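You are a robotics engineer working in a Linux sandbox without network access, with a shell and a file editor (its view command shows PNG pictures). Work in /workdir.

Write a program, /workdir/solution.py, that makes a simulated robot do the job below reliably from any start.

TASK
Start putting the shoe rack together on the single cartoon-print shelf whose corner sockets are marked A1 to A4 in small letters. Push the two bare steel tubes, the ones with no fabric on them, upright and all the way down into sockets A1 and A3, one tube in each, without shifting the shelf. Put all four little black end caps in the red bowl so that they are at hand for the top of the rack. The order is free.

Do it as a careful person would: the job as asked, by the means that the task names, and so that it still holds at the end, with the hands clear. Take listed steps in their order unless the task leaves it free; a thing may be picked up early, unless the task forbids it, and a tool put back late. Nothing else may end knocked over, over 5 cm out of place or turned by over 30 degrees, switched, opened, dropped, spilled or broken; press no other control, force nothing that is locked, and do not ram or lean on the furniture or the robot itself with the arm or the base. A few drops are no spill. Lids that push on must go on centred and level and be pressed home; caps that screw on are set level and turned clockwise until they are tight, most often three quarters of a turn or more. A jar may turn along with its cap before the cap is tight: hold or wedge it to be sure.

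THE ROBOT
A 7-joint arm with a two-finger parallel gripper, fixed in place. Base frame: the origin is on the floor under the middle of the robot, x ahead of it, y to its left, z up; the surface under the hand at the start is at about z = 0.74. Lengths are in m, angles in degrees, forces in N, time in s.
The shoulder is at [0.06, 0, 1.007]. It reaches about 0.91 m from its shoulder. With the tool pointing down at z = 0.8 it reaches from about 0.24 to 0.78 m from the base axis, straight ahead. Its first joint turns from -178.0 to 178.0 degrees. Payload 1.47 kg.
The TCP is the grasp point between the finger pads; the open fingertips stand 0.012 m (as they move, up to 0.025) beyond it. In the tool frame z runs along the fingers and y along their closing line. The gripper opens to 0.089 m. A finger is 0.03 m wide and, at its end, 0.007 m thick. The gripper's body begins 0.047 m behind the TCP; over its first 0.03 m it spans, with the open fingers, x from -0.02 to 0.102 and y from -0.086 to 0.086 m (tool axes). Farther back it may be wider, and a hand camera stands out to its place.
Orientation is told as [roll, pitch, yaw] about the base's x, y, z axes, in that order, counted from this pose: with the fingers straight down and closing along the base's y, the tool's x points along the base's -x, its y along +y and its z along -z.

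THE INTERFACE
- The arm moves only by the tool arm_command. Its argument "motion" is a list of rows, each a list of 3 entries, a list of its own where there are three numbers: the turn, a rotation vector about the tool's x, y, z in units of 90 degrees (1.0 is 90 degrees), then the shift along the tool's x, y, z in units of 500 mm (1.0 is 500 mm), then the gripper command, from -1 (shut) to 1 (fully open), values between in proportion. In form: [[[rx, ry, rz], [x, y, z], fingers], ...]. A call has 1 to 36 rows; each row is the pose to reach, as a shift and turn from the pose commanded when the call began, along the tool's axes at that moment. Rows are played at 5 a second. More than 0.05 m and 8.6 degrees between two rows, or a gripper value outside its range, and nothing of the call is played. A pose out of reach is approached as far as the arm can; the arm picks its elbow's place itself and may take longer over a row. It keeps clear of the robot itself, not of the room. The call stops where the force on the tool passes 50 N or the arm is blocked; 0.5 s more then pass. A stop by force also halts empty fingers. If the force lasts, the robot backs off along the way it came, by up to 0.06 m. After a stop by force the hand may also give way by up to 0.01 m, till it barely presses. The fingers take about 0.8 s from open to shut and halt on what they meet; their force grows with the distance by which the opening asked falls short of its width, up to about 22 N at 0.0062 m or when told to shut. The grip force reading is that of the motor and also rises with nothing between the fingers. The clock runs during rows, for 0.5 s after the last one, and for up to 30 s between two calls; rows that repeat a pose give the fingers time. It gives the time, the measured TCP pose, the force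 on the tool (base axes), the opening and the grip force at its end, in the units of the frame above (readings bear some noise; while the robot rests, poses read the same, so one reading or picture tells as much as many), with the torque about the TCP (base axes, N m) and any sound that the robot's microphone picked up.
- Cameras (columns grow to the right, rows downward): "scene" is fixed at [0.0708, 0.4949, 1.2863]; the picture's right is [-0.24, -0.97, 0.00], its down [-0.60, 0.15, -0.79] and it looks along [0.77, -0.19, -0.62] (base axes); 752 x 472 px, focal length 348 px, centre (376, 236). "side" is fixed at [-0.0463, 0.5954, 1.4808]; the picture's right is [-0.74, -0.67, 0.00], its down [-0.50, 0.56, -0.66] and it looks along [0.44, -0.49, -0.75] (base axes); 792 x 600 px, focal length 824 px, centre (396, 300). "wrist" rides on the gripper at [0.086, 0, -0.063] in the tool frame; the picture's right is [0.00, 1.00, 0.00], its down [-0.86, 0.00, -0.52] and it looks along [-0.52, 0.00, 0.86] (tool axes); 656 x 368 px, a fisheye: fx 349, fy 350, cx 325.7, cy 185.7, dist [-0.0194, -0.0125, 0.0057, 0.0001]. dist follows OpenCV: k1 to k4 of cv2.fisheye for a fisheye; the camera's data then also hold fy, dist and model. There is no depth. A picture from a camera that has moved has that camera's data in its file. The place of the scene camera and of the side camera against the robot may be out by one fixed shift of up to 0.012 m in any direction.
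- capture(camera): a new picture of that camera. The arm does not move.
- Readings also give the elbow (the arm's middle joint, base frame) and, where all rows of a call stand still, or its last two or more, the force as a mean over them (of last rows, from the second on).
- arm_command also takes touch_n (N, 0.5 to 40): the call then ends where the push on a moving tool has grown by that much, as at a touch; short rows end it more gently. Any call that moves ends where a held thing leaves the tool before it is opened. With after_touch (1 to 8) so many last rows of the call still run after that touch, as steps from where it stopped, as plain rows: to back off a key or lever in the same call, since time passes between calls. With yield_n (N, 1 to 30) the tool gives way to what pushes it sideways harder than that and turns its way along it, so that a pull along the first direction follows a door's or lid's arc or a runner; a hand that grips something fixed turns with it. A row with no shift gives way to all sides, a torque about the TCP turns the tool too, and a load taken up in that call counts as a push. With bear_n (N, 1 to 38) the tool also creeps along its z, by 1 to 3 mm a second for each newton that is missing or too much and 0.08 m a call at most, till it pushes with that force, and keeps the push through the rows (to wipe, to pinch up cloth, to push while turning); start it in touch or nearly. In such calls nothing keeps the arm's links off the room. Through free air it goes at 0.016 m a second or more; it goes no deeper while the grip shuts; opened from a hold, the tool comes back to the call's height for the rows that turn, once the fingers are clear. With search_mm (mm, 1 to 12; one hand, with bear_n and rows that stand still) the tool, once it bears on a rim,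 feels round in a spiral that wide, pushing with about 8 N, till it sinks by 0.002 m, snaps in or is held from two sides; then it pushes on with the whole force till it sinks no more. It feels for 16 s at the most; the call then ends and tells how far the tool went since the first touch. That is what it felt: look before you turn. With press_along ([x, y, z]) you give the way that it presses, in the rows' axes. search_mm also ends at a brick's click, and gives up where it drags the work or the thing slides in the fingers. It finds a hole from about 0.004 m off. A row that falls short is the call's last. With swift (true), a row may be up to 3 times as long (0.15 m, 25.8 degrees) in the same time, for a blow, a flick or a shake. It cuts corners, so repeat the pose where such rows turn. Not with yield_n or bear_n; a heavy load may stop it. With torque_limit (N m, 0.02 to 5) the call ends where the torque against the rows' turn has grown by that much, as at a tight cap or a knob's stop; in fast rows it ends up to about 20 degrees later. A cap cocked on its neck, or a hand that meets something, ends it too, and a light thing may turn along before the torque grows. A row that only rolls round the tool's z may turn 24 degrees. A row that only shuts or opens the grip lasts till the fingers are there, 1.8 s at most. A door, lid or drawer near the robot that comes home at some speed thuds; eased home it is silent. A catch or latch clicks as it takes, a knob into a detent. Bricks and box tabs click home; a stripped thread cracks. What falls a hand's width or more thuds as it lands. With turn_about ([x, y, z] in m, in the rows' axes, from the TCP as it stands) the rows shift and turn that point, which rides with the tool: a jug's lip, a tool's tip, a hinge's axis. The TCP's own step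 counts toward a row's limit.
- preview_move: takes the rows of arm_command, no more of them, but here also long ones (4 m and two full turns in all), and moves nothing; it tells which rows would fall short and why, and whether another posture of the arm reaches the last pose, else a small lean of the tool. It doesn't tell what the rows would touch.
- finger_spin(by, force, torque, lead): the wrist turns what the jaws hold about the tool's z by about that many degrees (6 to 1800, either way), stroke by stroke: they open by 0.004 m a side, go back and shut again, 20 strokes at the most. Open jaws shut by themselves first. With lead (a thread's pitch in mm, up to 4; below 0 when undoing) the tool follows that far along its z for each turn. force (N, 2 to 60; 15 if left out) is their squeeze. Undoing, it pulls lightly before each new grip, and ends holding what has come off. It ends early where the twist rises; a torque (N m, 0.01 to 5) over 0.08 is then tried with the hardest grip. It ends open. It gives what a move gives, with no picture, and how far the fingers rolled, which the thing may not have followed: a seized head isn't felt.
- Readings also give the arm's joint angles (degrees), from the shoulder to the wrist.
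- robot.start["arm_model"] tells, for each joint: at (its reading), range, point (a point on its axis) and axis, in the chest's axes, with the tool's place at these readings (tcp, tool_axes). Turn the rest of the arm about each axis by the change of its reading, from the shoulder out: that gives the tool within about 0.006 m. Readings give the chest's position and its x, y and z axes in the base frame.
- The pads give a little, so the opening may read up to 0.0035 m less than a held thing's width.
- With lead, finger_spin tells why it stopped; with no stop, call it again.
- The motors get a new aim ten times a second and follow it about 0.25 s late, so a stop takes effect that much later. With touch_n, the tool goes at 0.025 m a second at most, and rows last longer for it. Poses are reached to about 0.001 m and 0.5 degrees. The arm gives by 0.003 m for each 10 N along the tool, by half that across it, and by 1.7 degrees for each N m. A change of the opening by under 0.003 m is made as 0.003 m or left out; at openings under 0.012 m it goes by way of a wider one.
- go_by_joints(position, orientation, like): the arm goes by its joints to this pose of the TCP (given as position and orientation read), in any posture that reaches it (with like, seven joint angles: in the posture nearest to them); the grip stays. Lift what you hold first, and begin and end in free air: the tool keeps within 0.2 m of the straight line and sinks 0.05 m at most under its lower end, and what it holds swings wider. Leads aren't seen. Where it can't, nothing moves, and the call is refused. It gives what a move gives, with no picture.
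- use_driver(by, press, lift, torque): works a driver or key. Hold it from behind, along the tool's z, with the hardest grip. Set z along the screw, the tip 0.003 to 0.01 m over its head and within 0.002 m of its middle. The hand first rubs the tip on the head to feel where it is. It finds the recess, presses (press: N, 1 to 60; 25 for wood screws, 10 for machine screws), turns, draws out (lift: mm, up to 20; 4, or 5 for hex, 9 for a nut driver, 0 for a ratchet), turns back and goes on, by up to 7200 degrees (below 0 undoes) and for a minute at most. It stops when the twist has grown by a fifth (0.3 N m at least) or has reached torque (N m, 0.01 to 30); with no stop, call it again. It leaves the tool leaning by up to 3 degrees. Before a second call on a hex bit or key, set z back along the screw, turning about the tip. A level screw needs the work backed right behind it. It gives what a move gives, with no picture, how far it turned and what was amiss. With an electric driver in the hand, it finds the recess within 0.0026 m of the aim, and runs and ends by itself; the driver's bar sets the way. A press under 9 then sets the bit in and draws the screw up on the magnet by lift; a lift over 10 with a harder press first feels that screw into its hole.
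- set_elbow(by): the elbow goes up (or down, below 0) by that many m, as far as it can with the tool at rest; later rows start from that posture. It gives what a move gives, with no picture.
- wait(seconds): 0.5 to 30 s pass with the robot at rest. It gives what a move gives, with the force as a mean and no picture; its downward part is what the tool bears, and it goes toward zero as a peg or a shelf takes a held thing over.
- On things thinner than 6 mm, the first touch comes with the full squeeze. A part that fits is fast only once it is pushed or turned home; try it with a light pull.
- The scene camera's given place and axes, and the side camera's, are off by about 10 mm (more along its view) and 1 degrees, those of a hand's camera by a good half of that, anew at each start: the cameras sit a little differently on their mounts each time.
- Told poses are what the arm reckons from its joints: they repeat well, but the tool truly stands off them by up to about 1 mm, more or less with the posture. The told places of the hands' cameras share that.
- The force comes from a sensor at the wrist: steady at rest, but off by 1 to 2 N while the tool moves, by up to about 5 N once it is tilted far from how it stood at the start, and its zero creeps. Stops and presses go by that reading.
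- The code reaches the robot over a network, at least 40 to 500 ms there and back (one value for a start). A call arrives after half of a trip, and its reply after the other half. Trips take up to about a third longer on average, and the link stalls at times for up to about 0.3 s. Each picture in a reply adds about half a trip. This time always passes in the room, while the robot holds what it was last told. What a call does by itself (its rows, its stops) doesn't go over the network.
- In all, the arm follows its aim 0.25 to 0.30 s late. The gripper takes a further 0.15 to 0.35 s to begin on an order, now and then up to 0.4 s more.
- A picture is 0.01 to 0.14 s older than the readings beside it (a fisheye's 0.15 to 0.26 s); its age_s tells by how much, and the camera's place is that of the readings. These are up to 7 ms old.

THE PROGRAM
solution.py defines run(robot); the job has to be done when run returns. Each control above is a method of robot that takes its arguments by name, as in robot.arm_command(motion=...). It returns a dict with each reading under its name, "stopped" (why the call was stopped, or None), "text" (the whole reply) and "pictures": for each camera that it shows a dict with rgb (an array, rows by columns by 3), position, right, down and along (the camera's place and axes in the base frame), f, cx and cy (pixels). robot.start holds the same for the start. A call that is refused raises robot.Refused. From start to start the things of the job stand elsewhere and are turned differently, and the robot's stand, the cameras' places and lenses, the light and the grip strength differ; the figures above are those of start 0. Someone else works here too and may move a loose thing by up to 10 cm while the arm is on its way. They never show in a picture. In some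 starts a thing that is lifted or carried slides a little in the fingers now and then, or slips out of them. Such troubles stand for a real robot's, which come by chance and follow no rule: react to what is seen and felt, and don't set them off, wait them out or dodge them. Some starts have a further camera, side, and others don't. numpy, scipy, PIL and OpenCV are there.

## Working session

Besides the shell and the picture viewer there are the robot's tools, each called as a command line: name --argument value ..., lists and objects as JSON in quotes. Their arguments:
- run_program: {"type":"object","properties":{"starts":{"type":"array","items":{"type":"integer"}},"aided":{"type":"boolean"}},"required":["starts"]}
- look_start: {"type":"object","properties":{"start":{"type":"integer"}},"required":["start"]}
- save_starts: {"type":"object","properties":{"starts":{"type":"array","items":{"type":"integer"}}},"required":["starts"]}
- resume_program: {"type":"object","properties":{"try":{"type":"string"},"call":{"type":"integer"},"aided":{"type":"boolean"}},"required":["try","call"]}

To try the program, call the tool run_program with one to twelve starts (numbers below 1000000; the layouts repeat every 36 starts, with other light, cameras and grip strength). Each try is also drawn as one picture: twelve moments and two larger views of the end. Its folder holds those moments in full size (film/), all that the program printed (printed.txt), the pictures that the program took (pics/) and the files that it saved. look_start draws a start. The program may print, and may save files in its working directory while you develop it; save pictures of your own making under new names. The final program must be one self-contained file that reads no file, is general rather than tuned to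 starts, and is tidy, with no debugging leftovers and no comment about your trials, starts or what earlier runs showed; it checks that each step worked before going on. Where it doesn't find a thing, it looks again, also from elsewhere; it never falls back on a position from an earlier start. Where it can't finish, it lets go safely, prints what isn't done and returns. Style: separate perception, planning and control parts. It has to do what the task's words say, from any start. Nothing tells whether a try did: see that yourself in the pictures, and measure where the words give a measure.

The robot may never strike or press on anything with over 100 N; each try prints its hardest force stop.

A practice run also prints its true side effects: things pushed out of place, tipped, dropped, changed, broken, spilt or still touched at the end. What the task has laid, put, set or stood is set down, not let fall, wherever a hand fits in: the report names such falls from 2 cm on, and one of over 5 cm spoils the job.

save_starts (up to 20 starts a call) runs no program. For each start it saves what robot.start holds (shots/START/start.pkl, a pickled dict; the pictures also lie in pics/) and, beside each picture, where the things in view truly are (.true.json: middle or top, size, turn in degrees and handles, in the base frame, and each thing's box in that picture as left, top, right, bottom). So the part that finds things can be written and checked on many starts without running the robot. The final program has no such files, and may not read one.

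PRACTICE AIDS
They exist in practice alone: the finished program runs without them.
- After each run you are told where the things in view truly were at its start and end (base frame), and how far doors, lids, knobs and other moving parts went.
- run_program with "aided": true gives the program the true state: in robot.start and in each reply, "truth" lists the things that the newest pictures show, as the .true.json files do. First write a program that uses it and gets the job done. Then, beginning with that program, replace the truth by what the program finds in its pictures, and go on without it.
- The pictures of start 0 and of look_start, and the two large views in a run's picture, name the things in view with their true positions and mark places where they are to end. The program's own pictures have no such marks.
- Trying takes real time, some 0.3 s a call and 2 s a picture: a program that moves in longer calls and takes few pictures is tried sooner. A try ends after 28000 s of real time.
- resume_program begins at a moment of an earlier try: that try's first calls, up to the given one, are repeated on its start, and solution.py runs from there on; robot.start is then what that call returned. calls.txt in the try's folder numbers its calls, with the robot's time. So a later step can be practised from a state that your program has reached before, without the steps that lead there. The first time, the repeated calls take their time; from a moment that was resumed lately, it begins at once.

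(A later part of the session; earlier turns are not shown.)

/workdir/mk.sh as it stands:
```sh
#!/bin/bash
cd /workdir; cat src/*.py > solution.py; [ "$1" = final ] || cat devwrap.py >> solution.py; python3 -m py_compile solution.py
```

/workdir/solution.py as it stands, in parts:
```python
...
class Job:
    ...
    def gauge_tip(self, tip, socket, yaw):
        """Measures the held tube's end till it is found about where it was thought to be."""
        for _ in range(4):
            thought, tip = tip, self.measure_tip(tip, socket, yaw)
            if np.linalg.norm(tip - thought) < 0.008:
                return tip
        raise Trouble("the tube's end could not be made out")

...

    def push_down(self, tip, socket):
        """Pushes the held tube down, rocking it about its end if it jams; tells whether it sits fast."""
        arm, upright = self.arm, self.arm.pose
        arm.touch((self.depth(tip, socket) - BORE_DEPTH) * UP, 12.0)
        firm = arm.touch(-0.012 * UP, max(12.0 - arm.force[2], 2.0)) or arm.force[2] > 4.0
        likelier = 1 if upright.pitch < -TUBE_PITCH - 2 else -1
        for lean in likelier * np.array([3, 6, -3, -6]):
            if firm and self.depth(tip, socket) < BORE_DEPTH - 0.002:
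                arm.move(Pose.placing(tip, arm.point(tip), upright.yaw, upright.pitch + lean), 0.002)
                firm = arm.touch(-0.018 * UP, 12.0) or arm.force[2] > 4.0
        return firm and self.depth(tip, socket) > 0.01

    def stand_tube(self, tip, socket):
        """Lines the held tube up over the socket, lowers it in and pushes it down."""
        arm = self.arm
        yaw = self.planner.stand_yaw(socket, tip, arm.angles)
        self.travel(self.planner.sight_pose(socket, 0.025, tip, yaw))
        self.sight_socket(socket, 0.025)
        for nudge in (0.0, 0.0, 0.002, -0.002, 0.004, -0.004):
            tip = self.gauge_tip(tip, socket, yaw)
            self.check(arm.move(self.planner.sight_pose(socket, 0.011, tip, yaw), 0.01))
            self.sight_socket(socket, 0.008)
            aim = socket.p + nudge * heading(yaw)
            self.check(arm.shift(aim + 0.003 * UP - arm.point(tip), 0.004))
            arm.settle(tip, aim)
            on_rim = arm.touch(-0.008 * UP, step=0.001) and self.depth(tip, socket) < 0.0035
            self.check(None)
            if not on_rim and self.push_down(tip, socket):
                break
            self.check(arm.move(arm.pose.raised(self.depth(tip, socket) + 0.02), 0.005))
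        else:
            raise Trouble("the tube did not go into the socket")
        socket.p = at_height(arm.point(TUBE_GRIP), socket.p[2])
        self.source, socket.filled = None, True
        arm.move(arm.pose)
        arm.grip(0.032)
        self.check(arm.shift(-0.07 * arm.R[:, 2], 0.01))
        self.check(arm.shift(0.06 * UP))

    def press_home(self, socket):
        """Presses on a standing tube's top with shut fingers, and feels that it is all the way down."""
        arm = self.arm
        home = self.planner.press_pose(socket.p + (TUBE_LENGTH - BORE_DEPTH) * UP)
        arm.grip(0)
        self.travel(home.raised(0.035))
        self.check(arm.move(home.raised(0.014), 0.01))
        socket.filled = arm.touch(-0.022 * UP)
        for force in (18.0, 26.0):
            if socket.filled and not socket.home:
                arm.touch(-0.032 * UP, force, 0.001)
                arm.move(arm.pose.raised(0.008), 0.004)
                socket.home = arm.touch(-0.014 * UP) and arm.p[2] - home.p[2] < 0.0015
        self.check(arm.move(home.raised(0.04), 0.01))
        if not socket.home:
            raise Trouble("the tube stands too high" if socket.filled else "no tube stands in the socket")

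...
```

```bash
cd /workdir && cp final_v7.py solution.py; grep -E " TR |PUSH|locate_socket" runs/045_start1002/log.txt | sed -e 's/stand_tube/ST/; s/press_home/PH/; s/measure_tip/MT/; s/push_down/PD/' | grep -vE "look " | cut -c1-175
```

```text
[66 v9] locate_socket 0.9105 [ 1.8 -0.9  0. ] err [-1.3  2. ]
[72 v10] locate_socket 0.9214 [ 8.4 -1.8  0. ] err [-2.   0.8]
[140 v15] TR 76 ST>travel [388.5 146.6 879.8] F [0.6, -0.4, 0.1] w 0.0099 A1[570.0, 34.0, 760.0] A3[533.0, 456.0, 760.0] sh[665.0, 255.0, 759.0]
[142 v15] TR 77 ST>travel [459.6 127.8 890.5] F [-0.6, 0.3, 0.2] w 0.0099 A1[570.0, 34.0, 760.0] A3[533.0, 456.0, 760.0] sh[665.0, 255.0, 759.0]
[144 v15] TR 78 ST>travel [529.8  94.1 899.4] F [-0.8, 0.8, -0.4] w 0.0099 A1[570.0, 34.0, 760.0] A3[533.0, 456.0, 760.0] sh[665.0, 255.0, 759.0]
[147 v16] locate_socket 0.8389 [-0.3  0.3  0. ] err [-1.6  2.3]
[147 v16] TR 81 ST>MT>move [564.5 171.3 894.3] F [-0.7, 0.6, -0.4] w 0.0099 A1[570.0, 34.0, 760.0] A3[533.0, 456.0, 760.0] sh[665.0, 255.0, 759.0]
[151 v17] TR 84 ST>MT>move [558.2 155.2 894.8] F [-0.4, 0.7, -0.5] w 0.0099 A1[570.0, 34.0, 760.0] A3[533.0, 456.0, 760.0] sh[665.0, 255.0, 759.0]
[154 v18] TR 87 ST>MT>move [551.9 139.5 894.2] F [-0.6, 0.9, 0.0] w 0.0099 A1[570.0, 34.0, 760.0] A3[533.0, 456.0, 760.0] sh[665.0, 255.0, 759.0]
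[156 v19] TR 90 ST>MT>move [582.9  56.6 888.4] F [-0.6, 0.6, -0.1] w 0.0099 A1[570.0, 34.0, 760.0] A3[533.0, 456.0, 760.0] sh[665.0, 255.0, 759.0]
[159 v19] TR 91 ST>MT>touch>shift [582.9  56.3 872.4] F [-0.5, 0.5, 0.6] w 0.0099 A1[570.0, 34.0, 760.0] A3[533.0, 456.0, 760.0] sh[665.0, 255.0, 759.0]
[165 v20] TR 94 ST>MT>shift [582.8  56.4 884.9] F [-0.6, 0.7, -0.4] w 0.0099 A1[570.0, 34.0, 760.0] A3[533.0, 456.0, 760.0] sh[665.0, 255.0, 759.0]
[167 v20] TR 95 ST>move [547.3  80.4 883.7] F [-0.5, 0.9, -0.4] w 0.0099 A1[570.0, 34.0, 760.0] A3[533.0, 456.0, 760.0] sh[665.0, 255.0, 759.0]
[170 v21] locate_socket 0.8669 [ 0.  -0.6  0. ] err [-1.6  1.7]
[170 v21] TR 98 ST>shift [548.6  52.3 875.2] F [-0.5, 0.5, -0.6] w 0.0099 A1[570.0, 34.0, 760.0] A3[533.0, 456.0, 760.0] sh[665.0, 255.0, 759.0]
[172 v21] TR 99 ST>settle>shift [549.9  52.4 875.7] F [-0.4, 0.7, -0.6] w 0.0099 A1[570.0, 34.0, 760.0] A3[533.0, 456.0, 760.0] sh[665.0, 255.0, 759.0]
[174 v21] TR 100 ST>settle>shift [549.8  52.4 875.6] F [-0.4, 0.8, -0.4] w 0.0099 A1[570.0, 34.0, 760.0] A3[533.0, 456.0, 760.0] sh[665.0, 255.0, 759.0]
[174 v21] TR 101 ST>settle>shift [548.6  52.6 875.4] F [-0.6, 0.9, -0.3] w 0.0099 A1[570.0, 34.0, 760.0] A3[533.0, 456.0, 760.0] sh[665.0, 255.0, 759.0]
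[176 v21] TR 102 ST>settle>shift [548.7  52.5 875.4] F [-0.4, 1.0, -0.3] w 0.0099 A1[570.0, 34.0, 760.0] A3[533.0, 456.0, 760.0] sh[665.0, 255.0, 759.0]
[176 v21] TR 103 ST>settle>shift [549.6  51.6 875.5] F [-0.4, 0.6, -0.6] w 0.0099 A1[570.0, 34.0, 760.0] A3[533.0, 456.0, 760.0] sh[665.0, 255.0, 759.0]
[178 v21] TR 104 ST>settle>shift [549.8  52.6 875.7] F [-0.4, 0.8, -0.2] w 0.0099 A1[570.0, 34.0, 760.0] A3[533.0, 456.0, 760.0] sh[665.0, 255.0, 759.0]
[178 v21] TR 105 ST>touch>shift [549.6  52.3 868.1] F [-0.7, 0.5, -0.1] w 0.0099 A1[570.0, 34.0, 760.0] A3[533.0, 456.0, 760.0] sh[665.0, 255.0, 759.0]
[181 v21] TR 106 ST>PD>touch>shift [550.4  52.9 858.1] F [-1.5, -0.2, 6.0] w 0.0099 A1[571.0, 34.0, 760.0] A3[533.0, 455.0, 760.0] sh[666.0, 255.0, 759.0]
[183 v21] TR 107 ST>PD>touch>shift [550.2  52.5 854.6] F [-0.3, 0.1, -0.8] w 0.0099 A1[569.0, 36.0, 760.0] A3[533.0, 457.0, 760.0] sh[665.0, 256.0, 759.0]
[185 v21] PUSH True depth 17.9 pitch -46.0000
[185 v21] TR 108 ST>move [549.6  52.8 855.5] F [-0.5, 0.6, -0.9] w 0.0099 A1[568.0, 36.0, 761.0] A3[533.0, 458.0, 760.0] sh[664.0, 256.0, 759.0]
[186 v21] TR 109 ST>grip [549.7  52.8 855.4] F [-0.4, 0.6, -0.2] w 0.0317 A1[568.0, 36.0, 760.0] A3[533.0, 458.0, 760.0] sh[664.0, 257.0, 759.0]
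[188 v21] TR 110 ST>shift [511.2  84.5 904.5] F [-0.8, 0.8, -0.1] w 0.0317 A1[568.0, 36.0, 760.0] A3[533.0, 458.0, 760.0] sh[664.0, 257.0, 759.0]
[191 v21] TR 111 ST>shift [510.9  84.5 963.9] F [-0.4, 0.8, -0.2] w 0.0317 A1[568.0, 36.0, 760.0] A3[533.0, 458.0, 760.0] sh[664.0, 257.0, 759.0]
[192 v21] TR 112 PH>grip [511.   84.2 964.2] F [-0.6, 1.0, -0.2] w 0.0000 A1[568.0, 36.0, 760.0] A3[533.0, 458.0, 760.0] sh[664.0, 257.0, 759.0]
[194 v21] TR 113 PH>travel [530.9  69.3 971.3] F [-0.4, 0.7, 0.2] w 0.0000 A1[568.0, 36.0, 760.0] A3[533.0, 458.0, 760.0] sh[664.0, 257.0, 759.0]
[197 v21] TR 114 PH>travel [550.7  53.  978.9] F [0.2, 0.4, 0.2] w 0.0000 A1[568.0, 36.0, 760.0] A3[533.0, 458.0, 760.0] sh[664.0, 257.0, 759.0]
[199 v21] TR 115 PH>travel [569.7  36.3 984.8] F [-0.3, 0.2, 0.0] w 0.0000 A1[568.0, 36.0, 760.0] A3[533.0, 458.0, 760.0] sh[664.0, 257.0, 759.0]
[202 v21] TR 116 PH>move [569.7  36.3 964.4] F [-0.1, 0.2, 0.1] w 0.0000 A1[568.0, 36.0, 760.0] A3[533.0, 458.0, 760.0] sh[664.0, 257.0, 759.0]
[203 v21] TR 117 PH>touch>shift [569.8  36.  948.1] F [-0.2, 0.0, 0.5] w 0.0000 A1[568.0, 36.0, 760.0] A3[533.0, 458.0, 760.0] sh[664.0, 257.0, 759.0]
[206 v21] TR 118 PH>touch>shift [573.3  36.3 948.3] F [-0.3, 0.1, 1.5] w 0.0000 A1[568.0, 36.0, 760.0] A3[533.0, 458.0, 760.0] sh[664.0, 257.0, 759.0]
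[210 v21] TR 119 PH>move [573.2  36.3 956.1] F [0.0, 0.2, -0.3] w 0.0000 A1[568.0, 36.0, 760.0] A3[533.0, 458.0, 760.0] sh[664.0, 257.0, 759.0]
[212 v21] TR 120 PH>touch>shift [573.5  35.9 948.4] F [-0.8, 0.1, 0.7] w 0.0000 A1[568.0, 36.0, 760.0] A3[533.0, 458.0, 760.0] sh[664.0, 257.0, 759.0]
[214 v21] TR 121 PH>move [569.7  36.1 989.8] F [-0.1, 0.0, -0.1] w 0.0000 A1[568.0, 36.0, 760.0] A3[533.0, 458.0, 760.0] sh[664.0, 257.0, 759.0]
[243 v23] TR 137 ST>travel [306.6 264.  920.3] F [0.4, -0.5, 0.2] w 0.0099 A1[568.0, 36.0, 760.0] A3[533.0, 458.0, 760.0] sh[664.0, 257.0, 759.0]
[245 v23] TR 138 ST>travel [359.2 321.6 919.7] F [0.2, 0.0, 0.3] w 0.0099 A1[568.0, 36.0, 760.0] A3[533.0, 458.0, 760.0] sh[664.0, 257.0, 759.0]
[246 v23] TR 139 ST>travel [412.1 379.5 920.5] F [0.1, 0.9, 0.1] w 0.0099 A1[568.0, 36.0, 760.0] A3[533.0, 458.0, 760.0] sh[664.0, 257.0, 759.0]
[248 v23] TR 140 ST>travel [463.6 436.6 920.5] F [-0.6, 0.3, -0.2] w 0.0099 A1[568.0, 36.0, 760.0] A3[533.0, 458.0, 760.0] sh[664.0, 257.0, 759.0]
[249 v23] TR 141 ST>travel [463.6 437.  899.8] F [-0.6, 0.2, -0.9] w 0.0099 A1[568.0, 36.0, 760.0] A3[533.0, 458.0, 760.0] sh[664.0, 257.0, 759.0]
[252 v24] locate_socket 0.8626 [-1.8  0.6  0. ] err [-3.8 -0.6]
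[252 v24] TR 144 ST>MT>move [529.  368.9 895. ] F [-0.5, 0.4, -0.6] w 0.0099 A1[568.0, 36.0, 760.0] A3[533.0, 458.0, 760.0] sh[664.0, 257.0, 759.0]
[256 v25] TR 147 ST>MT>move [519.5 382.9 894.8] F [-0.4, 0.3, -0.4] w 0.0099 A1[568.0, 36.0, 760.0] A3[533.0, 458.0, 760.0] sh[664.0, 257.0, 759.0]
[259 v26] TR 150 ST>MT>move [510.3 397.4 894.9] F [-0.4, 0.2, -0.3] w 0.0099 A1[568.0, 36.0, 760.0] A3[533.0, 458.0, 760.0] sh[664.0, 257.0, 759.0]
[262 v27] TR 153 ST>MT>move [535.  461.  885.3] F [-0.4, 0.1, -0.2] w 0.0099 A1[568.0, 36.0, 760.0] A3[533.0, 458.0, 760.0] sh[664.0, 257.0, 759.0]
[264 v27] TR 154 ST>MT>touch>shift [535.2 460.7 869.3] F [-0.4, 0.4, 0.3] w 0.0099 A1[568.0, 36.0, 760.0] A3[533.0, 458.0, 760.0] sh[664.0, 257.0, 759.0]
[270 v28] TR 157 ST>MT>shift [535.1 460.9 881. ] F [-0.6, 0.3, -0.6] w 0.0099 A1[568.0, 36.0, 760.0] A3[533.0, 458.0, 760.0] sh[664.0, 257.0, 759.0]
[272 v28] TR 158 ST>move [484.9 437.2 880.4] F [-0.1, 0.3, -0.5] w 0.0099 A1[568.0, 36.0, 760.0] A3[533.0, 458.0, 760.0] sh[664.0, 257.0, 759.0]
[275 v29] locate_socket 0.8594 [0.6 0.  0. ] err [-3.2 -0.6]
[275 v29] TR 161 ST>shift [503.9 457.6 872.4] F [-0.3, 0.5, -0.4] w 0.0099 A1[568.0, 36.0, 760.0] A3[533.0, 458.0, 760.0] sh[664.0, 257.0, 759.0]
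[278 v29] TR 162 ST>settle>shift [504.9 456.1 872.6] F [-0.6, 0.3, -0.3] w 0.0099 A1[568.0, 36.0, 760.0] A3[533.0, 458.0, 760.0] sh[664.0, 257.0, 759.0]
[279 v29] TR 163 ST>settle>shift [503.7 457.5 872.7] F [-0.5, 0.3, -0.4] w 0.0099 A1[568.0, 36.0, 760.0] A3[533.0, 458.0, 760.0] sh[664.0, 257.0, 759.0]
[280 v29] TR 164 ST>settle>shift [505.  457.1 872.4] F [-0.5, 0.5, -0.4] w 0.0099 A1[568.0, 36.0, 760.0] A3[533.0, 458.0, 760.0] sh[664.0, 257.0, 759.0]
[281 v29] TR 165 ST>settle>shift [504.9 457.2 872.4] F [-0.5, 0.5, -0.4] w 0.0099 A1[568.0, 36.0, 760.0] A3[533.0, 458.0, 760.0] sh[664.0, 257.0, 759.0]
[282 v29] TR 166 ST>settle>shift [503.6 456.4 872.6] F [-0.4, 0.2, -0.5] w 0.0099 A1[568.0, 36.0, 760.0] A3[533.0, 458.0, 760.0] sh[664.0, 257.0, 759.0]
[283 v29] TR 167 ST>settle>shift [505.2 457.4 872.4] F [-0.6, 0.3, -0.4] w 0.0099 A1[568.0, 36.0, 760.0] A3[533.0, 458.0, 760.0] sh[664.0, 257.0, 759.0]
[284 v29] TR 168 ST>touch>shift [504.8 457.2 865.4] F [-0.4, 0.6, -0.4] w 0.0099 A1[568.0, 36.0, 760.0] A3[533.0, 458.0, 760.0] sh[664.0, 257.0, 759.0]
[287 v29] TR 169 ST>PD>touch>shift [505.5 457.8 855.6] F [-0.3, -0.1, 5.2] w 0.0099 A1[569.0, 36.0, 760.0] A3[533.0, 458.0, 760.0] sh[664.0, 257.0, 759.0]
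[289 v29] TR 170 ST>PD>touch>shift [507.9 458.3 851.1] F [-0.7, 0.0, -0.3] w 0.0099 A1[568.0, 36.0, 760.0] A3[533.0, 458.0, 760.0] sh[664.0, 257.0, 759.0]
[291 v29] PUSH True depth 18.1 pitch -45.9000
[291 v29] TR 171 ST>move [507.9 458.5 851.2] F [-0.1, 0.2, -0.1] w 0.0099 A1[568.0, 36.0, 760.0] A3[533.0, 458.0, 760.0] sh[664.0, 257.0, 759.0]
[292 v29] TR 172 ST>grip [507.9 458.5 851.2] F [-0.4, 0.3, -0.2] w 0.0317 A1[568.0, 36.0, 760.0] A3[533.0, 458.0, 760.0] sh[664.0, 257.0, 759.0]
[294 v29] TR 173 ST>shift [457.3 458.6 899.8] F [-0.4, -0.1, -0.4] w 0.0317 A1[568.0, 36.0, 760.0] A3[533.0, 458.0, 760.0] sh[664.0, 257.0, 759.0]
[297 v29] TR 174 ST>shift [457.4 458.6 959.8] F [-0.4, 0.5, 0.0] w 0.0317 A1[568.0, 36.0, 760.0] A3[533.0, 458.0, 760.0] sh[664.0, 257.0, 759.0]
[298 v29] TR 175 PH>grip [457.4 458.8 960.1] F [-0.4, 0.3, -0.2] w 0.0000 A1[568.0, 36.0, 760.0] A3[533.0, 458.0, 760.0] sh[664.0, 257.0, 759.0]
[300 v29] TR 176 PH>travel [482.1 459.2 968.3] F [-0.3, 0.2, 0.1] w 0.0000 A1[568.0, 36.0, 760.0] A3[533.0, 458.0, 760.0] sh[664.0, 257.0, 759.0]
[303 v29] TR 177 PH>travel [508.1 459.6 976.4] F [0.0, 0.3, 0.0] w 0.0000 A1[568.0, 36.0, 760.0] A3[533.0, 458.0, 760.0] sh[664.0, 257.0, 759.0]
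[306 v29] TR 178 PH>travel [533.2 458.2 985.4] F [-0.1, -0.1, 0.7] w 0.0000 A1[568.0, 36.0, 760.0] A3[533.0, 458.0, 760.0] sh[664.0, 257.0, 759.0]
[308 v29] TR 179 PH>move [532.8 457.9 964.8] F [-0.2, -0.3, 0.4] w 0.0000 A1[568.0, 36.0, 760.0] A3[533.0, 458.0, 760.0] sh[664.0, 257.0, 759.0]
[309 v29] TR 180 PH>touch>shift [533.8 458.6 947.8] F [-0.3, -0.5, 1.1] w 0.0000 A1[568.0, 36.0, 760.0] A3[533.0, 458.0, 760.0] sh[664.0, 257.0, 759.0]
[312 v29] TR 181 PH>touch>shift [534.7 460.3 947.8] F [-0.2, -0.7, 1.2] w 0.0000 A1[568.0, 36.0, 760.0] A3[533.0, 458.0, 760.0] sh[664.0, 257.0, 759.0]
[317 v29] TR 182 PH>move [535.3 460.8 954.8] F [0.1, 0.0, 0.3] w 0.0000 A1[568.0, 36.0, 760.0] A3[533.0, 458.0, 760.0] sh[664.0, 257.0, 759.0]
[318 v29] TR 183 PH>touch>shift [535.3 460.3 947.9] F [-0.1, -0.5, 0.7] w 0.0000 A1[568.0, 36.0, 760.0] A3[533.0, 458.0, 760.0] sh[664.0, 257.0, 759.0]
[320 v29] TR 184 PH>move [533.  458.2 989.2] F [0.0, -0.2, 0.0] w 0.0000 A1[568.0, 36.0, 760.0] A3[533.0, 458.0, 760.0] sh[664.0, 257.0, 759.0]
```

```bash
cd /workdir && ./mk.sh final && cmp solution.py final_v7.py && cmp solution.py runs/044_start1000/solution.py && echo same
```

```text
same
```

run_program --starts '[1012,1013,1014,1015,1016,1017,1018,1019,1020,1021,1022,1023]' --aided false

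```text
start 1012: the program ran to its end; ended at 2638 s after 1605 calls; force stops 0; side effects: none; picture: runs/046_start1012/film.png
truly, at the start (base frame, m): short steel tube middle [0.327, 0.421, 0.745], turned 88.0 degrees; socket marked A1 top [0.62, 0.084, 0.76], turned 5.0 degrees; short steel tube middle [0.29, 0.396, 0.745], turned -85.0 degrees; socket marked A3 top [0.583, 0.506, 0.76], turned 5.0 degrees; end cap middle [0.469, 0.371, 0.748], turned -124.0 degrees; plastic bowl middle [0.425, 0.145, 0.764], turned -175.0 degrees; end cap middle [0.407, 0.361, 0.748], turned -102.0 degrees; end cap middle [0.545, 0.524, 0.748], turned -175.0 degrees; end cap middle [0.394, 0.476, 0.748], turned 36.0 degrees; A-marked shoe rack shelf middle [0.715, 0.305, 0.759], turned 5.0 degrees
truly, at the end (base frame, m): short steel tube middle [0.619, 0.083, 0.842], turned -167.0 degrees; socket marked A1 top [0.619, 0.083, 0.76], turned 5.0 degrees; short steel tube middle [0.582, 0.505, 0.842], turned 42.0 degrees; socket marked A3 top [0.581, 0.505, 0.76], turned 5.0 degrees; end cap middle [0.439, 0.16, 0.752], turned -145.0 degrees; plastic bowl middle [0.426, 0.145, 0.764], turned -175.0 degrees; end cap middle [0.41, 0.16, 0.752], turned -142.0 degrees; end cap middle [0.574, 0.606, 0.748], turned -174.0 degrees; end cap middle [0.412, 0.132, 0.752], turned 5.0 degrees
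Looking again, as the cap has moved.
Looking again, as there is no room for the fingers at the cap.
Looking again, as there is no room for the fingers at the cap.
Looking again, as there is no room for the fingers at the cap.
Looking again, as no cap shows at its place.
Looking again, as the cap has moved.
Looking again, as the fingers shut to 0.0000 m.
Looking again, as no cap shows at its place.
Looking again, as no cap shows at its place.
Looking again, as the fingers shut to 0.0000 m.
Looking again, as there is no room for the fingers at the cap.
Looking again, as the cap has moved.
Looking again, as the fingers shut to 0.0000 m.
Looking again, as no cap shows at its place.
Looking again, as the cap has moved.
Looking again, as the cap has moved.
Looking again, as no cap shows at its place.
Looking again, as no cap shows at its place.
Looking again, as the fingers shut to 0.0000 m.
Looking again, as no cap shows at its place.
Not done: only 3 of 4 caps are in the bowl.

start 1013: the program ran to its end; ended at 610 s after 395 calls; force stops 0; side effects: none; picture: runs/046_start1013/film.png
truly, at the start (base frame, m): short steel tube middle [0.49, 0.371, 0.745], turned 135.0 degrees; socket marked A1 top [0.697, 0.321, 0.76], turned 50.0 degrees; short steel tube middle [0.436, 0.214, 0.745], turned 72.0 degrees; socket marked A3 top [0.373, 0.593, 0.76], turned 50.0 degrees; end cap middle [0.356, 0.384, 0.748], turned -95.0 degrees; plastic bowl middle [0.594, 0.161, 0.764], turned 101.0 degrees; end cap middle [0.172, 0.349, 0.748], turned -125.0 degrees; end cap middle [0.254, 0.528, 0.748], turned 40.0 degrees; end cap middle [0.163, 0.491, 0.748], turned -19.0 degrees; A-marked shoe rack shelf middle [0.608, 0.544, 0.759], turned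 50.0 degrees
truly, at the end (base frame, m): short steel tube middle [0.698, 0.321, 0.842], turned 9.0 degrees; socket marked A1 top [0.698, 0.321, 0.76], turned 50.0 degrees; short steel tube middle [0.373, 0.593, 0.842], turned -86.0 degrees; socket marked A3 top [0.373, 0.593, 0.76], turned 50.0 degrees; end cap middle [0.579, 0.175, 0.752], turned -145.0 degrees; plastic bowl middle [0.594, 0.161, 0.764], turned 101.0 degrees; end cap middle [0.581, 0.15, 0.75], turned 158.0 degrees; end cap middle [0.606, 0.177, 0.752], turned -20.0 degrees; end cap middle [0.61, 0.146, 0.752], turned -79.0 degrees; A-marked shoe rack shelf middle [0.609, 0.545, 0.759], turned 50.0 degrees; B-marked shoe rack shelf middle [0.991, 0.404, 0.835], turned -37.0 degrees; C-marked shoe rack shelf middle [0.979, 0.413, 0.797], turned -37.0 degrees; empty fabric panel middle [1.067, 0.065, 0.744], its own corners [[0.93, 0.053, 0.74], [0.987, -0.045, 0.741], [1.199, 0.082, 0.74], [1.141, 0.179, 0.74]], 100% lying open; D-marked shoe rack shelf middle [0.991, 0.404, 0.759], turned -37.0 degrees
Looking again, as no cap shows at its place.
Looking again, as the move was stopped: the held thing left the tool; the commanded pose is now the measured one.
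Done: the tubes stand in A1 and A3 and the caps are in the bowl.

start 1014: the program ran to its end; ended at 698 s after 356 calls; force stops 0; side effects: none; picture: runs/046_start1014/film.png
truly, at the start (base frame, m): short steel tube middle [0.521, 0.453, 0.745], turned -77.0 degrees; socket marked A1 top [0.62, 0.084, 0.76], turned 5.0 degrees; short steel tube middle [0.378, 0.314, 0.745], turned 76.0 degrees; socket marked A3 top [0.583, 0.506, 0.76], turned 5.0 degrees; end cap middle [0.466, 0.413, 0.748], turned -101.0 degrees; plastic bowl middle [0.417, 0.085, 0.764], turned -26.0 degrees; end cap middle [0.32, 0.389, 0.748], turned 31.0 degrees; end cap middle [0.465, 0.564, 0.748], turned 112.0 degrees; end cap middle [0.335, 0.537, 0.748], turned -126.0 degrees
truly, at the end (base frame, m): short steel tube middle [0.619, 0.084, 0.842], turned 30.0 degrees; socket marked A1 top [0.619, 0.084, 0.76], turned 5.0 degrees; short steel tube middle [0.583, 0.506, 0.842], turned 54.0 degrees; socket marked A3 top [0.583, 0.505, 0.76], turned 5.0 degrees; end cap middle [0.431, 0.099, 0.752], turned -132.0 degrees; plastic bowl middle [0.417, 0.085, 0.764], turned -26.0 degrees; end cap middle [0.402, 0.099, 0.752], turned -9.0 degrees; end cap middle [0.434, 0.08, 0.751], turned -49.0 degrees; end cap middle [0.404, 0.071, 0.752], turned -176.0 degrees; A-marked shoe rack shelf middle [0.715, 0.304, 0.759], turned 5.0 degrees; B-marked shoe rack shelf middle [0.886, -0.065, 0.835], turned -82.0 degrees; C-marked shoe rack shelf middle [0.884, -0.05, 0.797], turned -82.0 degrees
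Looking again, as the move was stopped: stopped in row 1: the held thing left the tool; the commanded pose is now the measured one.
Done: the tubes stand in A1 and A3 and the caps are in the bowl.

start 1015: the program ran to its end; ended at 443 s after 294 calls; force stops 0; side effects: none; picture: runs/046_start1015/film.png
truly, at the start (base frame, m): short steel tube middle [0.561, 0.38, 0.745], turned -92.0 degrees; socket marked A1 top [0.67, 0.034, 0.76], turned 5.0 degrees; short steel tube middle [0.416, 0.191, 0.745], turned 103.0 degrees; socket marked A3 top [0.633, 0.456, 0.76], turned 5.0 degrees; end cap middle [0.463, 0.383, 0.748], turned -42.0 degrees; plastic bowl middle [0.524, 0.027, 0.764], turned 3.0 degrees; end cap middle [0.424, 0.303, 0.748], turned -168.0 degrees; end cap middle [0.446, 0.475, 0.748], turned 31.0 degrees; end cap middle [0.384, 0.448, 0.748], turned -173.0 degrees; A-marked shoe rack shelf middle [0.765, 0.255, 0.759], turned 5.0 degrees
truly, at the end (base frame, m): short steel tube middle [0.67, 0.037, 0.842], turned -156.0 degrees; socket marked A1 top [0.67, 0.037, 0.76], turned 5.0 degrees; short steel tube middle [0.635, 0.459, 0.842], turned 22.0 degrees; socket marked A3 top [0.635, 0.459, 0.76], turned 5.0 degrees; end cap middle [0.537, 0.041, 0.752], turned -82.0 degrees; plastic bowl middle [0.524, 0.027, 0.764], turned 3.0 degrees; end cap middle [0.508, 0.042, 0.752], turned 122.0 degrees; end cap middle [0.509, 0.014, 0.752], turned -19.0 degrees; end cap middle [0.538, 0.014, 0.752], turned 137.0 degrees; A-marked shoe rack shelf middle [0.766, 0.257, 0.759], turned 5.0 degrees; B-marked shoe rack shelf middle [0.936, -0.115, 0.835], turned -82.0 degrees; C-marked shoe rack shelf middle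 [0.934, -0.1, 0.797], turned -82.0 degrees; D-marked shoe rack shelf middle [0.936, -0.115, 0.759], turned -82.0 degrees
Done: the tubes stand in A1 and A3 and the caps are in the bowl.

start 1016: the program ran to its end; ended at 662 s after 420 calls; force stops 0; side effects: none; picture: runs/046_start1016/film.png
truly, at the start (base frame, m): short steel tube middle [0.482, 0.312, 0.745], turned -160.0 degrees; socket marked A1 top [0.62, 0.084, 0.76], turned 5.0 degrees; short steel tube middle [0.327, 0.217, 0.745], turned 8.0 degrees; socket marked A3 top [0.583, 0.506, 0.76], turned 5.0 degrees; end cap middle [0.407, 0.391, 0.748], turned 147.0 degrees; plastic bowl middle [0.454, -0.048, 0.764], turned 168.0 degrees; end cap middle [0.323, 0.279, 0.748], turned -66.0 degrees; end cap middle [0.415, 0.485, 0.748], turned 176.0 degrees; end cap middle [0.356, 0.462, 0.748], turned -102.0 degrees
truly, at the end (base frame, m): short steel tube middle [0.618, 0.089, 0.842], turned 38.0 degrees; socket marked A1 top [0.618, 0.089, 0.76], turned 4.0 degrees; short steel tube middle [0.589, 0.511, 0.842], turned -129.0 degrees; socket marked A3 top [0.588, 0.511, 0.76], turned 4.0 degrees; end cap middle [0.44, -0.061, 0.752], turned 87.0 degrees; plastic bowl middle [0.454, -0.048, 0.764], turned 168.0 degrees; end cap middle [0.469, -0.062, 0.752], turned -126.0 degrees; end cap middle [0.441, -0.033, 0.752], turned 116.0 degrees; end cap middle [0.472, -0.033, 0.752], turned -173.0 degrees; empty fabric panel middle [0.7, -0.358, 0.744], its own corners [[0.595, -0.27, 0.74], [0.566, -0.38, 0.741], [0.805, -0.44, 0.74], [0.834, -0.331, 0.74]], 100% lying open; B-marked shoe rack shelf middle [0.886, -0.065, 0.835], turned -82.0 degrees; C-marked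 shoe rack shelf middle [0.884, -0.05, 0.797], turned -82.0 degrees; D-marked shoe rack shelf middle [0.886, -0.065, 0.759], turned -82.0 degrees
Looking again, as the tube stands too high.
Looking again, as the tube stands too high.
Done: the tubes stand in A1 and A3 and the caps are in the bowl.

start 1017: the program ran to its end; ended at 524 s after 289 calls; force stops 0; side effects: none; picture: runs/046_start1017/film.png
truly, at the start (base frame, m): short steel tube middle [0.498, 0.292, 0.745], turned -115.0 degrees; socket marked A1 top [0.62, 0.034, 0.76], turned 5.0 degrees; short steel tube middle [0.339, 0.154, 0.745], turned 175.0 degrees; socket marked A3 top [0.583, 0.456, 0.76], turned 5.0 degrees; end cap middle [0.413, 0.337, 0.748], turned 71.0 degrees; plastic bowl middle [0.513, -0.093, 0.764], turned -119.0 degrees; end cap middle [0.306, 0.317, 0.748], turned 179.0 degrees; end cap middle [0.431, 0.418, 0.748], turned -101.0 degrees; end cap middle [0.327, 0.406, 0.748], turned -68.0 degrees; A-marked shoe rack shelf middle [0.715, 0.255, 0.759], turned 5.0 degrees
truly, at the end (base frame, m): short steel tube middle [0.62, 0.035, 0.842], turned -171.0 degrees; socket marked A1 top [0.619, 0.034, 0.76], turned 5.0 degrees; short steel tube middle [0.582, 0.456, 0.842], turned -120.0 degrees; socket marked A3 top [0.582, 0.456, 0.76], turned 5.0 degrees; end cap middle [0.499, -0.079, 0.752], turned 81.0 degrees; plastic bowl middle [0.513, -0.093, 0.764], turned -119.0 degrees; end cap middle [0.528, -0.08, 0.752], turned 119.0 degrees; end cap middle [0.498, -0.108, 0.752], turned -161.0 degrees; end cap middle [0.529, -0.108, 0.752], turned -137.0 degrees; B-marked shoe rack shelf middle [0.886, -0.115, 0.835], turned -82.0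 degrees; C-marked shoe rack shelf middle [0.884, -0.1, 0.797], turned -82.0 degrees; D-marked shoe rack shelf middle [0.886, -0.115, 0.759], turned -82.0 degrees; A-marked shoe rack shelf middle [0.714, 0.255, 0.759], turned 5.0 degrees; empty fabric panel middle [0.7, -0.408, 0.744], its own corners [[0.595, -0.32, 0.74], [0.566, -0.43, 0.741], [0.805, -0.49, 0.74], [0.834, -0.381, 0.74]], 100% lying open
Done: the tubes stand in A1 and A3 and the caps are in the bowl.

start 1018: the program ran to its end; ended at 631 s after 363 calls; force stops 0; side effects: none; picture: runs/046_start1018/film.png
truly, at the start (base frame, m): short steel tube middle [0.29, 0.165, 0.745], turned -87.0 degrees; socket marked A1 top [0.62, 0.034, 0.76], turned 5.0 degrees; short steel tube middle [0.405, 0.158, 0.745], turned -31.0 degrees; socket marked A3 top [0.583, 0.456, 0.76], turned 5.0 degrees; end cap middle [0.444, 0.284, 0.748], turned 64.0 degrees; plastic bowl middle [0.398, -0.064, 0.764], turned -67.0 degrees; end cap middle [0.296, 0.333, 0.748], turned -119.0 degrees; end cap middle [0.383, 0.411, 0.748], turned 142.0 degrees; end cap middle [0.308, 0.409, 0.748], turned -154.0 degrees; A-marked shoe rack shelf middle [0.715, 0.255, 0.759], turned 5.0 degrees
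truly, at the end (base frame, m): short steel tube middle [0.62, 0.035, 0.842], turned -164.0 degrees; socket marked A1 top [0.619, 0.035, 0.76], turned 5.0 degrees; short steel tube middle [0.583, 0.456, 0.842], turned -133.0 degrees; socket marked A3 top [0.583, 0.456, 0.76], turned 5.0 degrees; end cap middle [0.381, -0.05, 0.752], turned 84.0 degrees; plastic bowl middle [0.398, -0.064, 0.764], turned -67.0 degrees; end cap middle [0.411, -0.05, 0.752], turned -179.0 degrees; end cap middle [0.383, -0.077, 0.752], turned 82.0 degrees; end cap middle [0.412, -0.079, 0.752], turned -152.0 degrees; A-marked shoe rack shelf middle [0.715, 0.255, 0.759], turned 5.0 degrees
Looking again, as the cap has moved.
Done: the tubes stand in A1 and A3 and the caps are in the bowl.

start 1019: the program ran to its end; ended at 575 s after 361 calls; force stops 0; side effects: none; picture: runs/046_start1019/film.png
truly, at the start (base frame, m): short steel tube middle [0.394, 0.269, 0.745], turned -171.0 degrees; socket marked A1 top [0.62, 0.084, 0.76], turned 5.0 degrees; short steel tube middle [0.289, 0.314, 0.745], turned -94.0 degrees; socket marked A3 top [0.583, 0.506, 0.76], turned 5.0 degrees; end cap middle [0.409, 0.367, 0.748], turned 27.0 degrees; plastic bowl middle [0.442, 0.048, 0.764], turned 92.0 degrees; end cap middle [0.355, 0.383, 0.748], turned 127.0 degrees; end cap middle [0.398, 0.435, 0.748], turned -62.0 degrees; end cap middle [0.3, 0.538, 0.748], turned -121.0 degrees
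truly, at the end (base frame, m): short steel tube middle [0.62, 0.085, 0.842], turned -170.0 degrees; socket marked A1 top [0.619, 0.085, 0.76], turned 5.0 degrees; short steel tube middle [0.58, 0.506, 0.842], turned -116.0 degrees; socket marked A3 top [0.58, 0.506, 0.76], turned 5.0 degrees; end cap middle [0.457, 0.034, 0.752], turned -73.0 degrees; plastic bowl middle [0.442, 0.048, 0.764], turned 92.0 degrees; end cap middle [0.456, 0.06, 0.752], turned 119.0 degrees; end cap middle [0.427, 0.062, 0.752], turned -62.0 degrees; end cap middle [0.428, 0.032, 0.752], turned 178.0 degrees; A-marked shoe rack shelf middle [0.713, 0.306, 0.759], turned 5.0 degrees; B-marked shoe rack shelf middle [0.886, -0.065, 0.835], turned -82.0 degrees; C-marked shoe rack shelf middle [0.884, -0.05, 0.797], turned -82.0 degrees; D-marked shoe rack shelf middle [0.886, -0.065, 0.759], turned -82.0 degrees
Looking again, as the fingers shut to 0.0000 m.
Done: the tubes stand in A1 and A3 and the caps are in the bowl.

start 1020: the program ran to its end; ended at 829 s after 430 calls; force stops 0; side effects: none; picture: runs/046_start1020/film.png
truly, at the start (base frame, m): short steel tube middle [0.371, 0.177, 0.745], turned -131.0 degrees; socket marked A1 top [0.57, -0.016, 0.76], turned 5.0 degrees; short steel tube middle [0.465, 0.301, 0.745], turned 99.0 degrees; socket marked A3 top [0.533, 0.406, 0.76], turned 5.0 degrees; end cap middle [0.367, 0.296, 0.748], turned 170.0 degrees; plastic bowl middle [0.411, 0.015, 0.764], turned -89.0 degrees; end cap middle [0.242, 0.287, 0.748], turned 137.0 degrees; end cap middle [0.338, 0.488, 0.748], turned 152.0 degrees; end cap middle [0.298, 0.348, 0.748], turned 156.0 degrees
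truly, at the end (base frame, m): short steel tube middle [0.569, -0.014, 0.842], turned -175.0 degrees; socket marked A1 top [0.568, -0.015, 0.76], turned 5.0 degrees; short steel tube middle [0.53, 0.407, 0.842], turned 55.0 degrees; socket marked A3 top [0.53, 0.407, 0.76], turned 5.0 degrees; end cap middle [0.423, 0.003, 0.75], turned -96.0 degrees; plastic bowl middle [0.411, 0.015, 0.764], turned -89.0 degrees; end cap middle [0.398, 0.001, 0.752], turned 77.0 degrees; end cap middle [0.398, 0.029, 0.752], turned 91.0 degrees; end cap middle [0.427, 0.029, 0.752], turned 106.0 degrees; A-marked shoe rack shelf middle [0.663, 0.206, 0.759], turned 5.0 degrees; B-marked shoe rack shelf middle [0.836, -0.165, 0.835], turned -82.0 degrees; C-marked shoe rack shelf middle [0.834, -0.15, 0.797], turned -82.0 degrees
Looking again, as the move was stopped: the held thing left the tool; the commanded pose is now the measured one.
Looking again, as the move was stopped: the held thing left the tool; the commanded pose is now the measured one.
Done: the tubes stand in A1 and A3 and the caps are in the bowl.

start 1021: the program ran to its end; ended at 502 s after 289 calls; force stops 0; side effects: none; picture: runs/046_start1021/film.png
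truly, at the start (base frame, m): short steel tube middle [0.38, 0.352, 0.745], turned -2.0 degrees; socket marked A1 top [0.67, 0.034, 0.76], turned 5.0 degrees; short steel tube middle [0.445, 0.155, 0.745], turned -159.0 degrees; socket marked A3 top [0.633, 0.456, 0.76], turned 5.0 degrees; end cap middle [0.514, 0.376, 0.748], turned -32.0 degrees; plastic bowl middle [0.509, -0.037, 0.764], turned 109.0 degrees; end cap middle [0.37, 0.314, 0.748], turned 135.0 degrees; end cap middle [0.471, 0.509, 0.748], turned -32.0 degrees; end cap middle [0.425, 0.502, 0.748], turned -94.0 degrees
truly, at the end (base frame, m): short steel tube middle [0.668, 0.034, 0.842], turned -155.0 degrees; socket marked A1 top [0.668, 0.034, 0.76], turned 5.0 degrees; short steel tube middle [0.633, 0.456, 0.842], turned 47.0 degrees; socket marked A3 top [0.633, 0.456, 0.76], turned 5.0 degrees; end cap middle [0.495, -0.051, 0.752], turned -82.0 degrees; plastic bowl middle [0.509, -0.037, 0.764], turned 109.0 degrees; end cap middle [0.524, -0.05, 0.752], turned 126.0 degrees; end cap middle [0.495, -0.023, 0.752], turned -81.0 degrees; end cap middle [0.524, -0.024, 0.752], turned -154.0 degrees; B-marked shoe rack shelf middle [0.936, -0.115, 0.835], turned -82.0 degrees; C-marked shoe rack shelf middle [0.934, -0.1, 0.797], turned -82.0 degrees; empty fabric panel middle [0.75, -0.408, 0.744], its own corners [[0.645, -0.32, 0.74], [0.616, -0.43, 0.741], [0.855, -0.49, 0.74], [0.884, -0.381, 0.74]], 100% lying open; D-marked shoe rack shelf middle [0.936, -0.115, 0.759], turned -82.0 degrees; A-marked shoe rack shelf middle [0.764, 0.255, 0.759], turned 5.0 degrees
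Done: the tubes stand in A1 and A3 and the caps are in the bowl.

start 1022: the program ran to its end; ended at 553 s after 295 calls; force stops 0; side effects: none; picture: runs/046_start1022/film.png
truly, at the start (base frame, m): short steel tube middle [0.504, 0.179, 0.745], turned 174.0 degrees; socket marked A1 top [0.67, 0.034, 0.76], turned 5.0 degrees; short steel tube middle [0.328, 0.328, 0.745], turned -83.0 degrees; socket marked A3 top [0.633, 0.456, 0.76], turned 5.0 degrees; end cap middle [0.442, 0.304, 0.748], turned -60.0 degrees; plastic bowl middle [0.506, -0.029, 0.764], turned 171.0 degrees; end cap middle [0.375, 0.364, 0.748], turned 23.0 degrees; end cap middle [0.454, 0.406, 0.748], turned 120.0 degrees; end cap middle [0.333, 0.474, 0.748], turned -143.0 degrees
truly, at the end (base frame, m): short steel tube middle [0.668, 0.037, 0.842], turned -175.0 degrees; socket marked A1 top [0.668, 0.037, 0.76], turned 4.0 degrees; short steel tube middle [0.636, 0.459, 0.842], turned -125.0 degrees; socket marked A3 top [0.636, 0.459, 0.76], turned 4.0 degrees; end cap middle [0.491, -0.015, 0.752], turned -100.0 degrees; plastic bowl middle [0.506, -0.029, 0.764], turned 171.0 degrees; end cap middle [0.52, -0.016, 0.752], turned -27.0 degrees; end cap middle [0.521, -0.043, 0.752], turned 70.0 degrees; end cap middle [0.492, -0.043, 0.752], turned 146.0 degrees; A-marked shoe rack shelf middle [0.766, 0.257, 0.759], turned 4.0 degrees; B-marked shoe rack shelf middle [0.936, -0.115, 0.835], turned -82.0 degrees; C-marked shoe rack shelf middle [0.934, -0.1, 0.797], turned -82.0 degrees; D-marked shoe rack shelf middle [0.936, -0.115, 0.759], turned -82.0 degrees
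Done: the tubes stand in A1 and A3 and the caps are in the bowl.

start 1023: the program ran to its end; ended at 470 s after 297 calls; force stops 0; side effects: none; picture: runs/046_start1023/film.png
truly, at the start (base frame, m): short steel tube middle [0.436, 0.145, 0.745], turned 5.0 degrees; socket marked A1 top [0.62, 0.034, 0.76], turned 5.0 degrees; short steel tube middle [0.366, 0.206, 0.745], turned -170.0 degrees; socket marked A3 top [0.583, 0.456, 0.76], turned 5.0 degrees; end cap middle [0.419, 0.374, 0.748], turned 108.0 degrees; plastic bowl middle [0.379, 0.025, 0.764], turned 81.0 degrees; end cap middle [0.271, 0.328, 0.748], turned -157.0 degrees; end cap middle [0.388, 0.508, 0.748], turned -85.0 degrees; end cap middle [0.311, 0.451, 0.748], turned 127.0 degrees; A-marked shoe rack shelf middle [0.715, 0.255, 0.759], turned 5.0 degrees
truly, at the end (base frame, m): short steel tube middle [0.621, 0.033, 0.842], turned -3.0 degrees; socket marked A1 top [0.62, 0.033, 0.76], turned 5.0 degrees; short steel tube middle [0.583, 0.455, 0.842], turned -120.0 degrees; socket marked A3 top [0.583, 0.455, 0.76], turned 5.0 degrees; end cap middle [0.365, 0.012, 0.752], turned 68.0 degrees; plastic bowl middle [0.379, 0.025, 0.764], turned 81.0 degrees; end cap middle [0.394, 0.012, 0.752], turned 133.0 degrees; end cap middle [0.365, 0.04, 0.752], turned -134.0 degrees; end cap middle [0.394, 0.04, 0.752], turned 78.0 degrees; A-marked shoe rack shelf middle [0.715, 0.254, 0.759], turned 5.0 degrees
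Done: the tubes stand in A1 and A3 and the caps are in the bowl.
```

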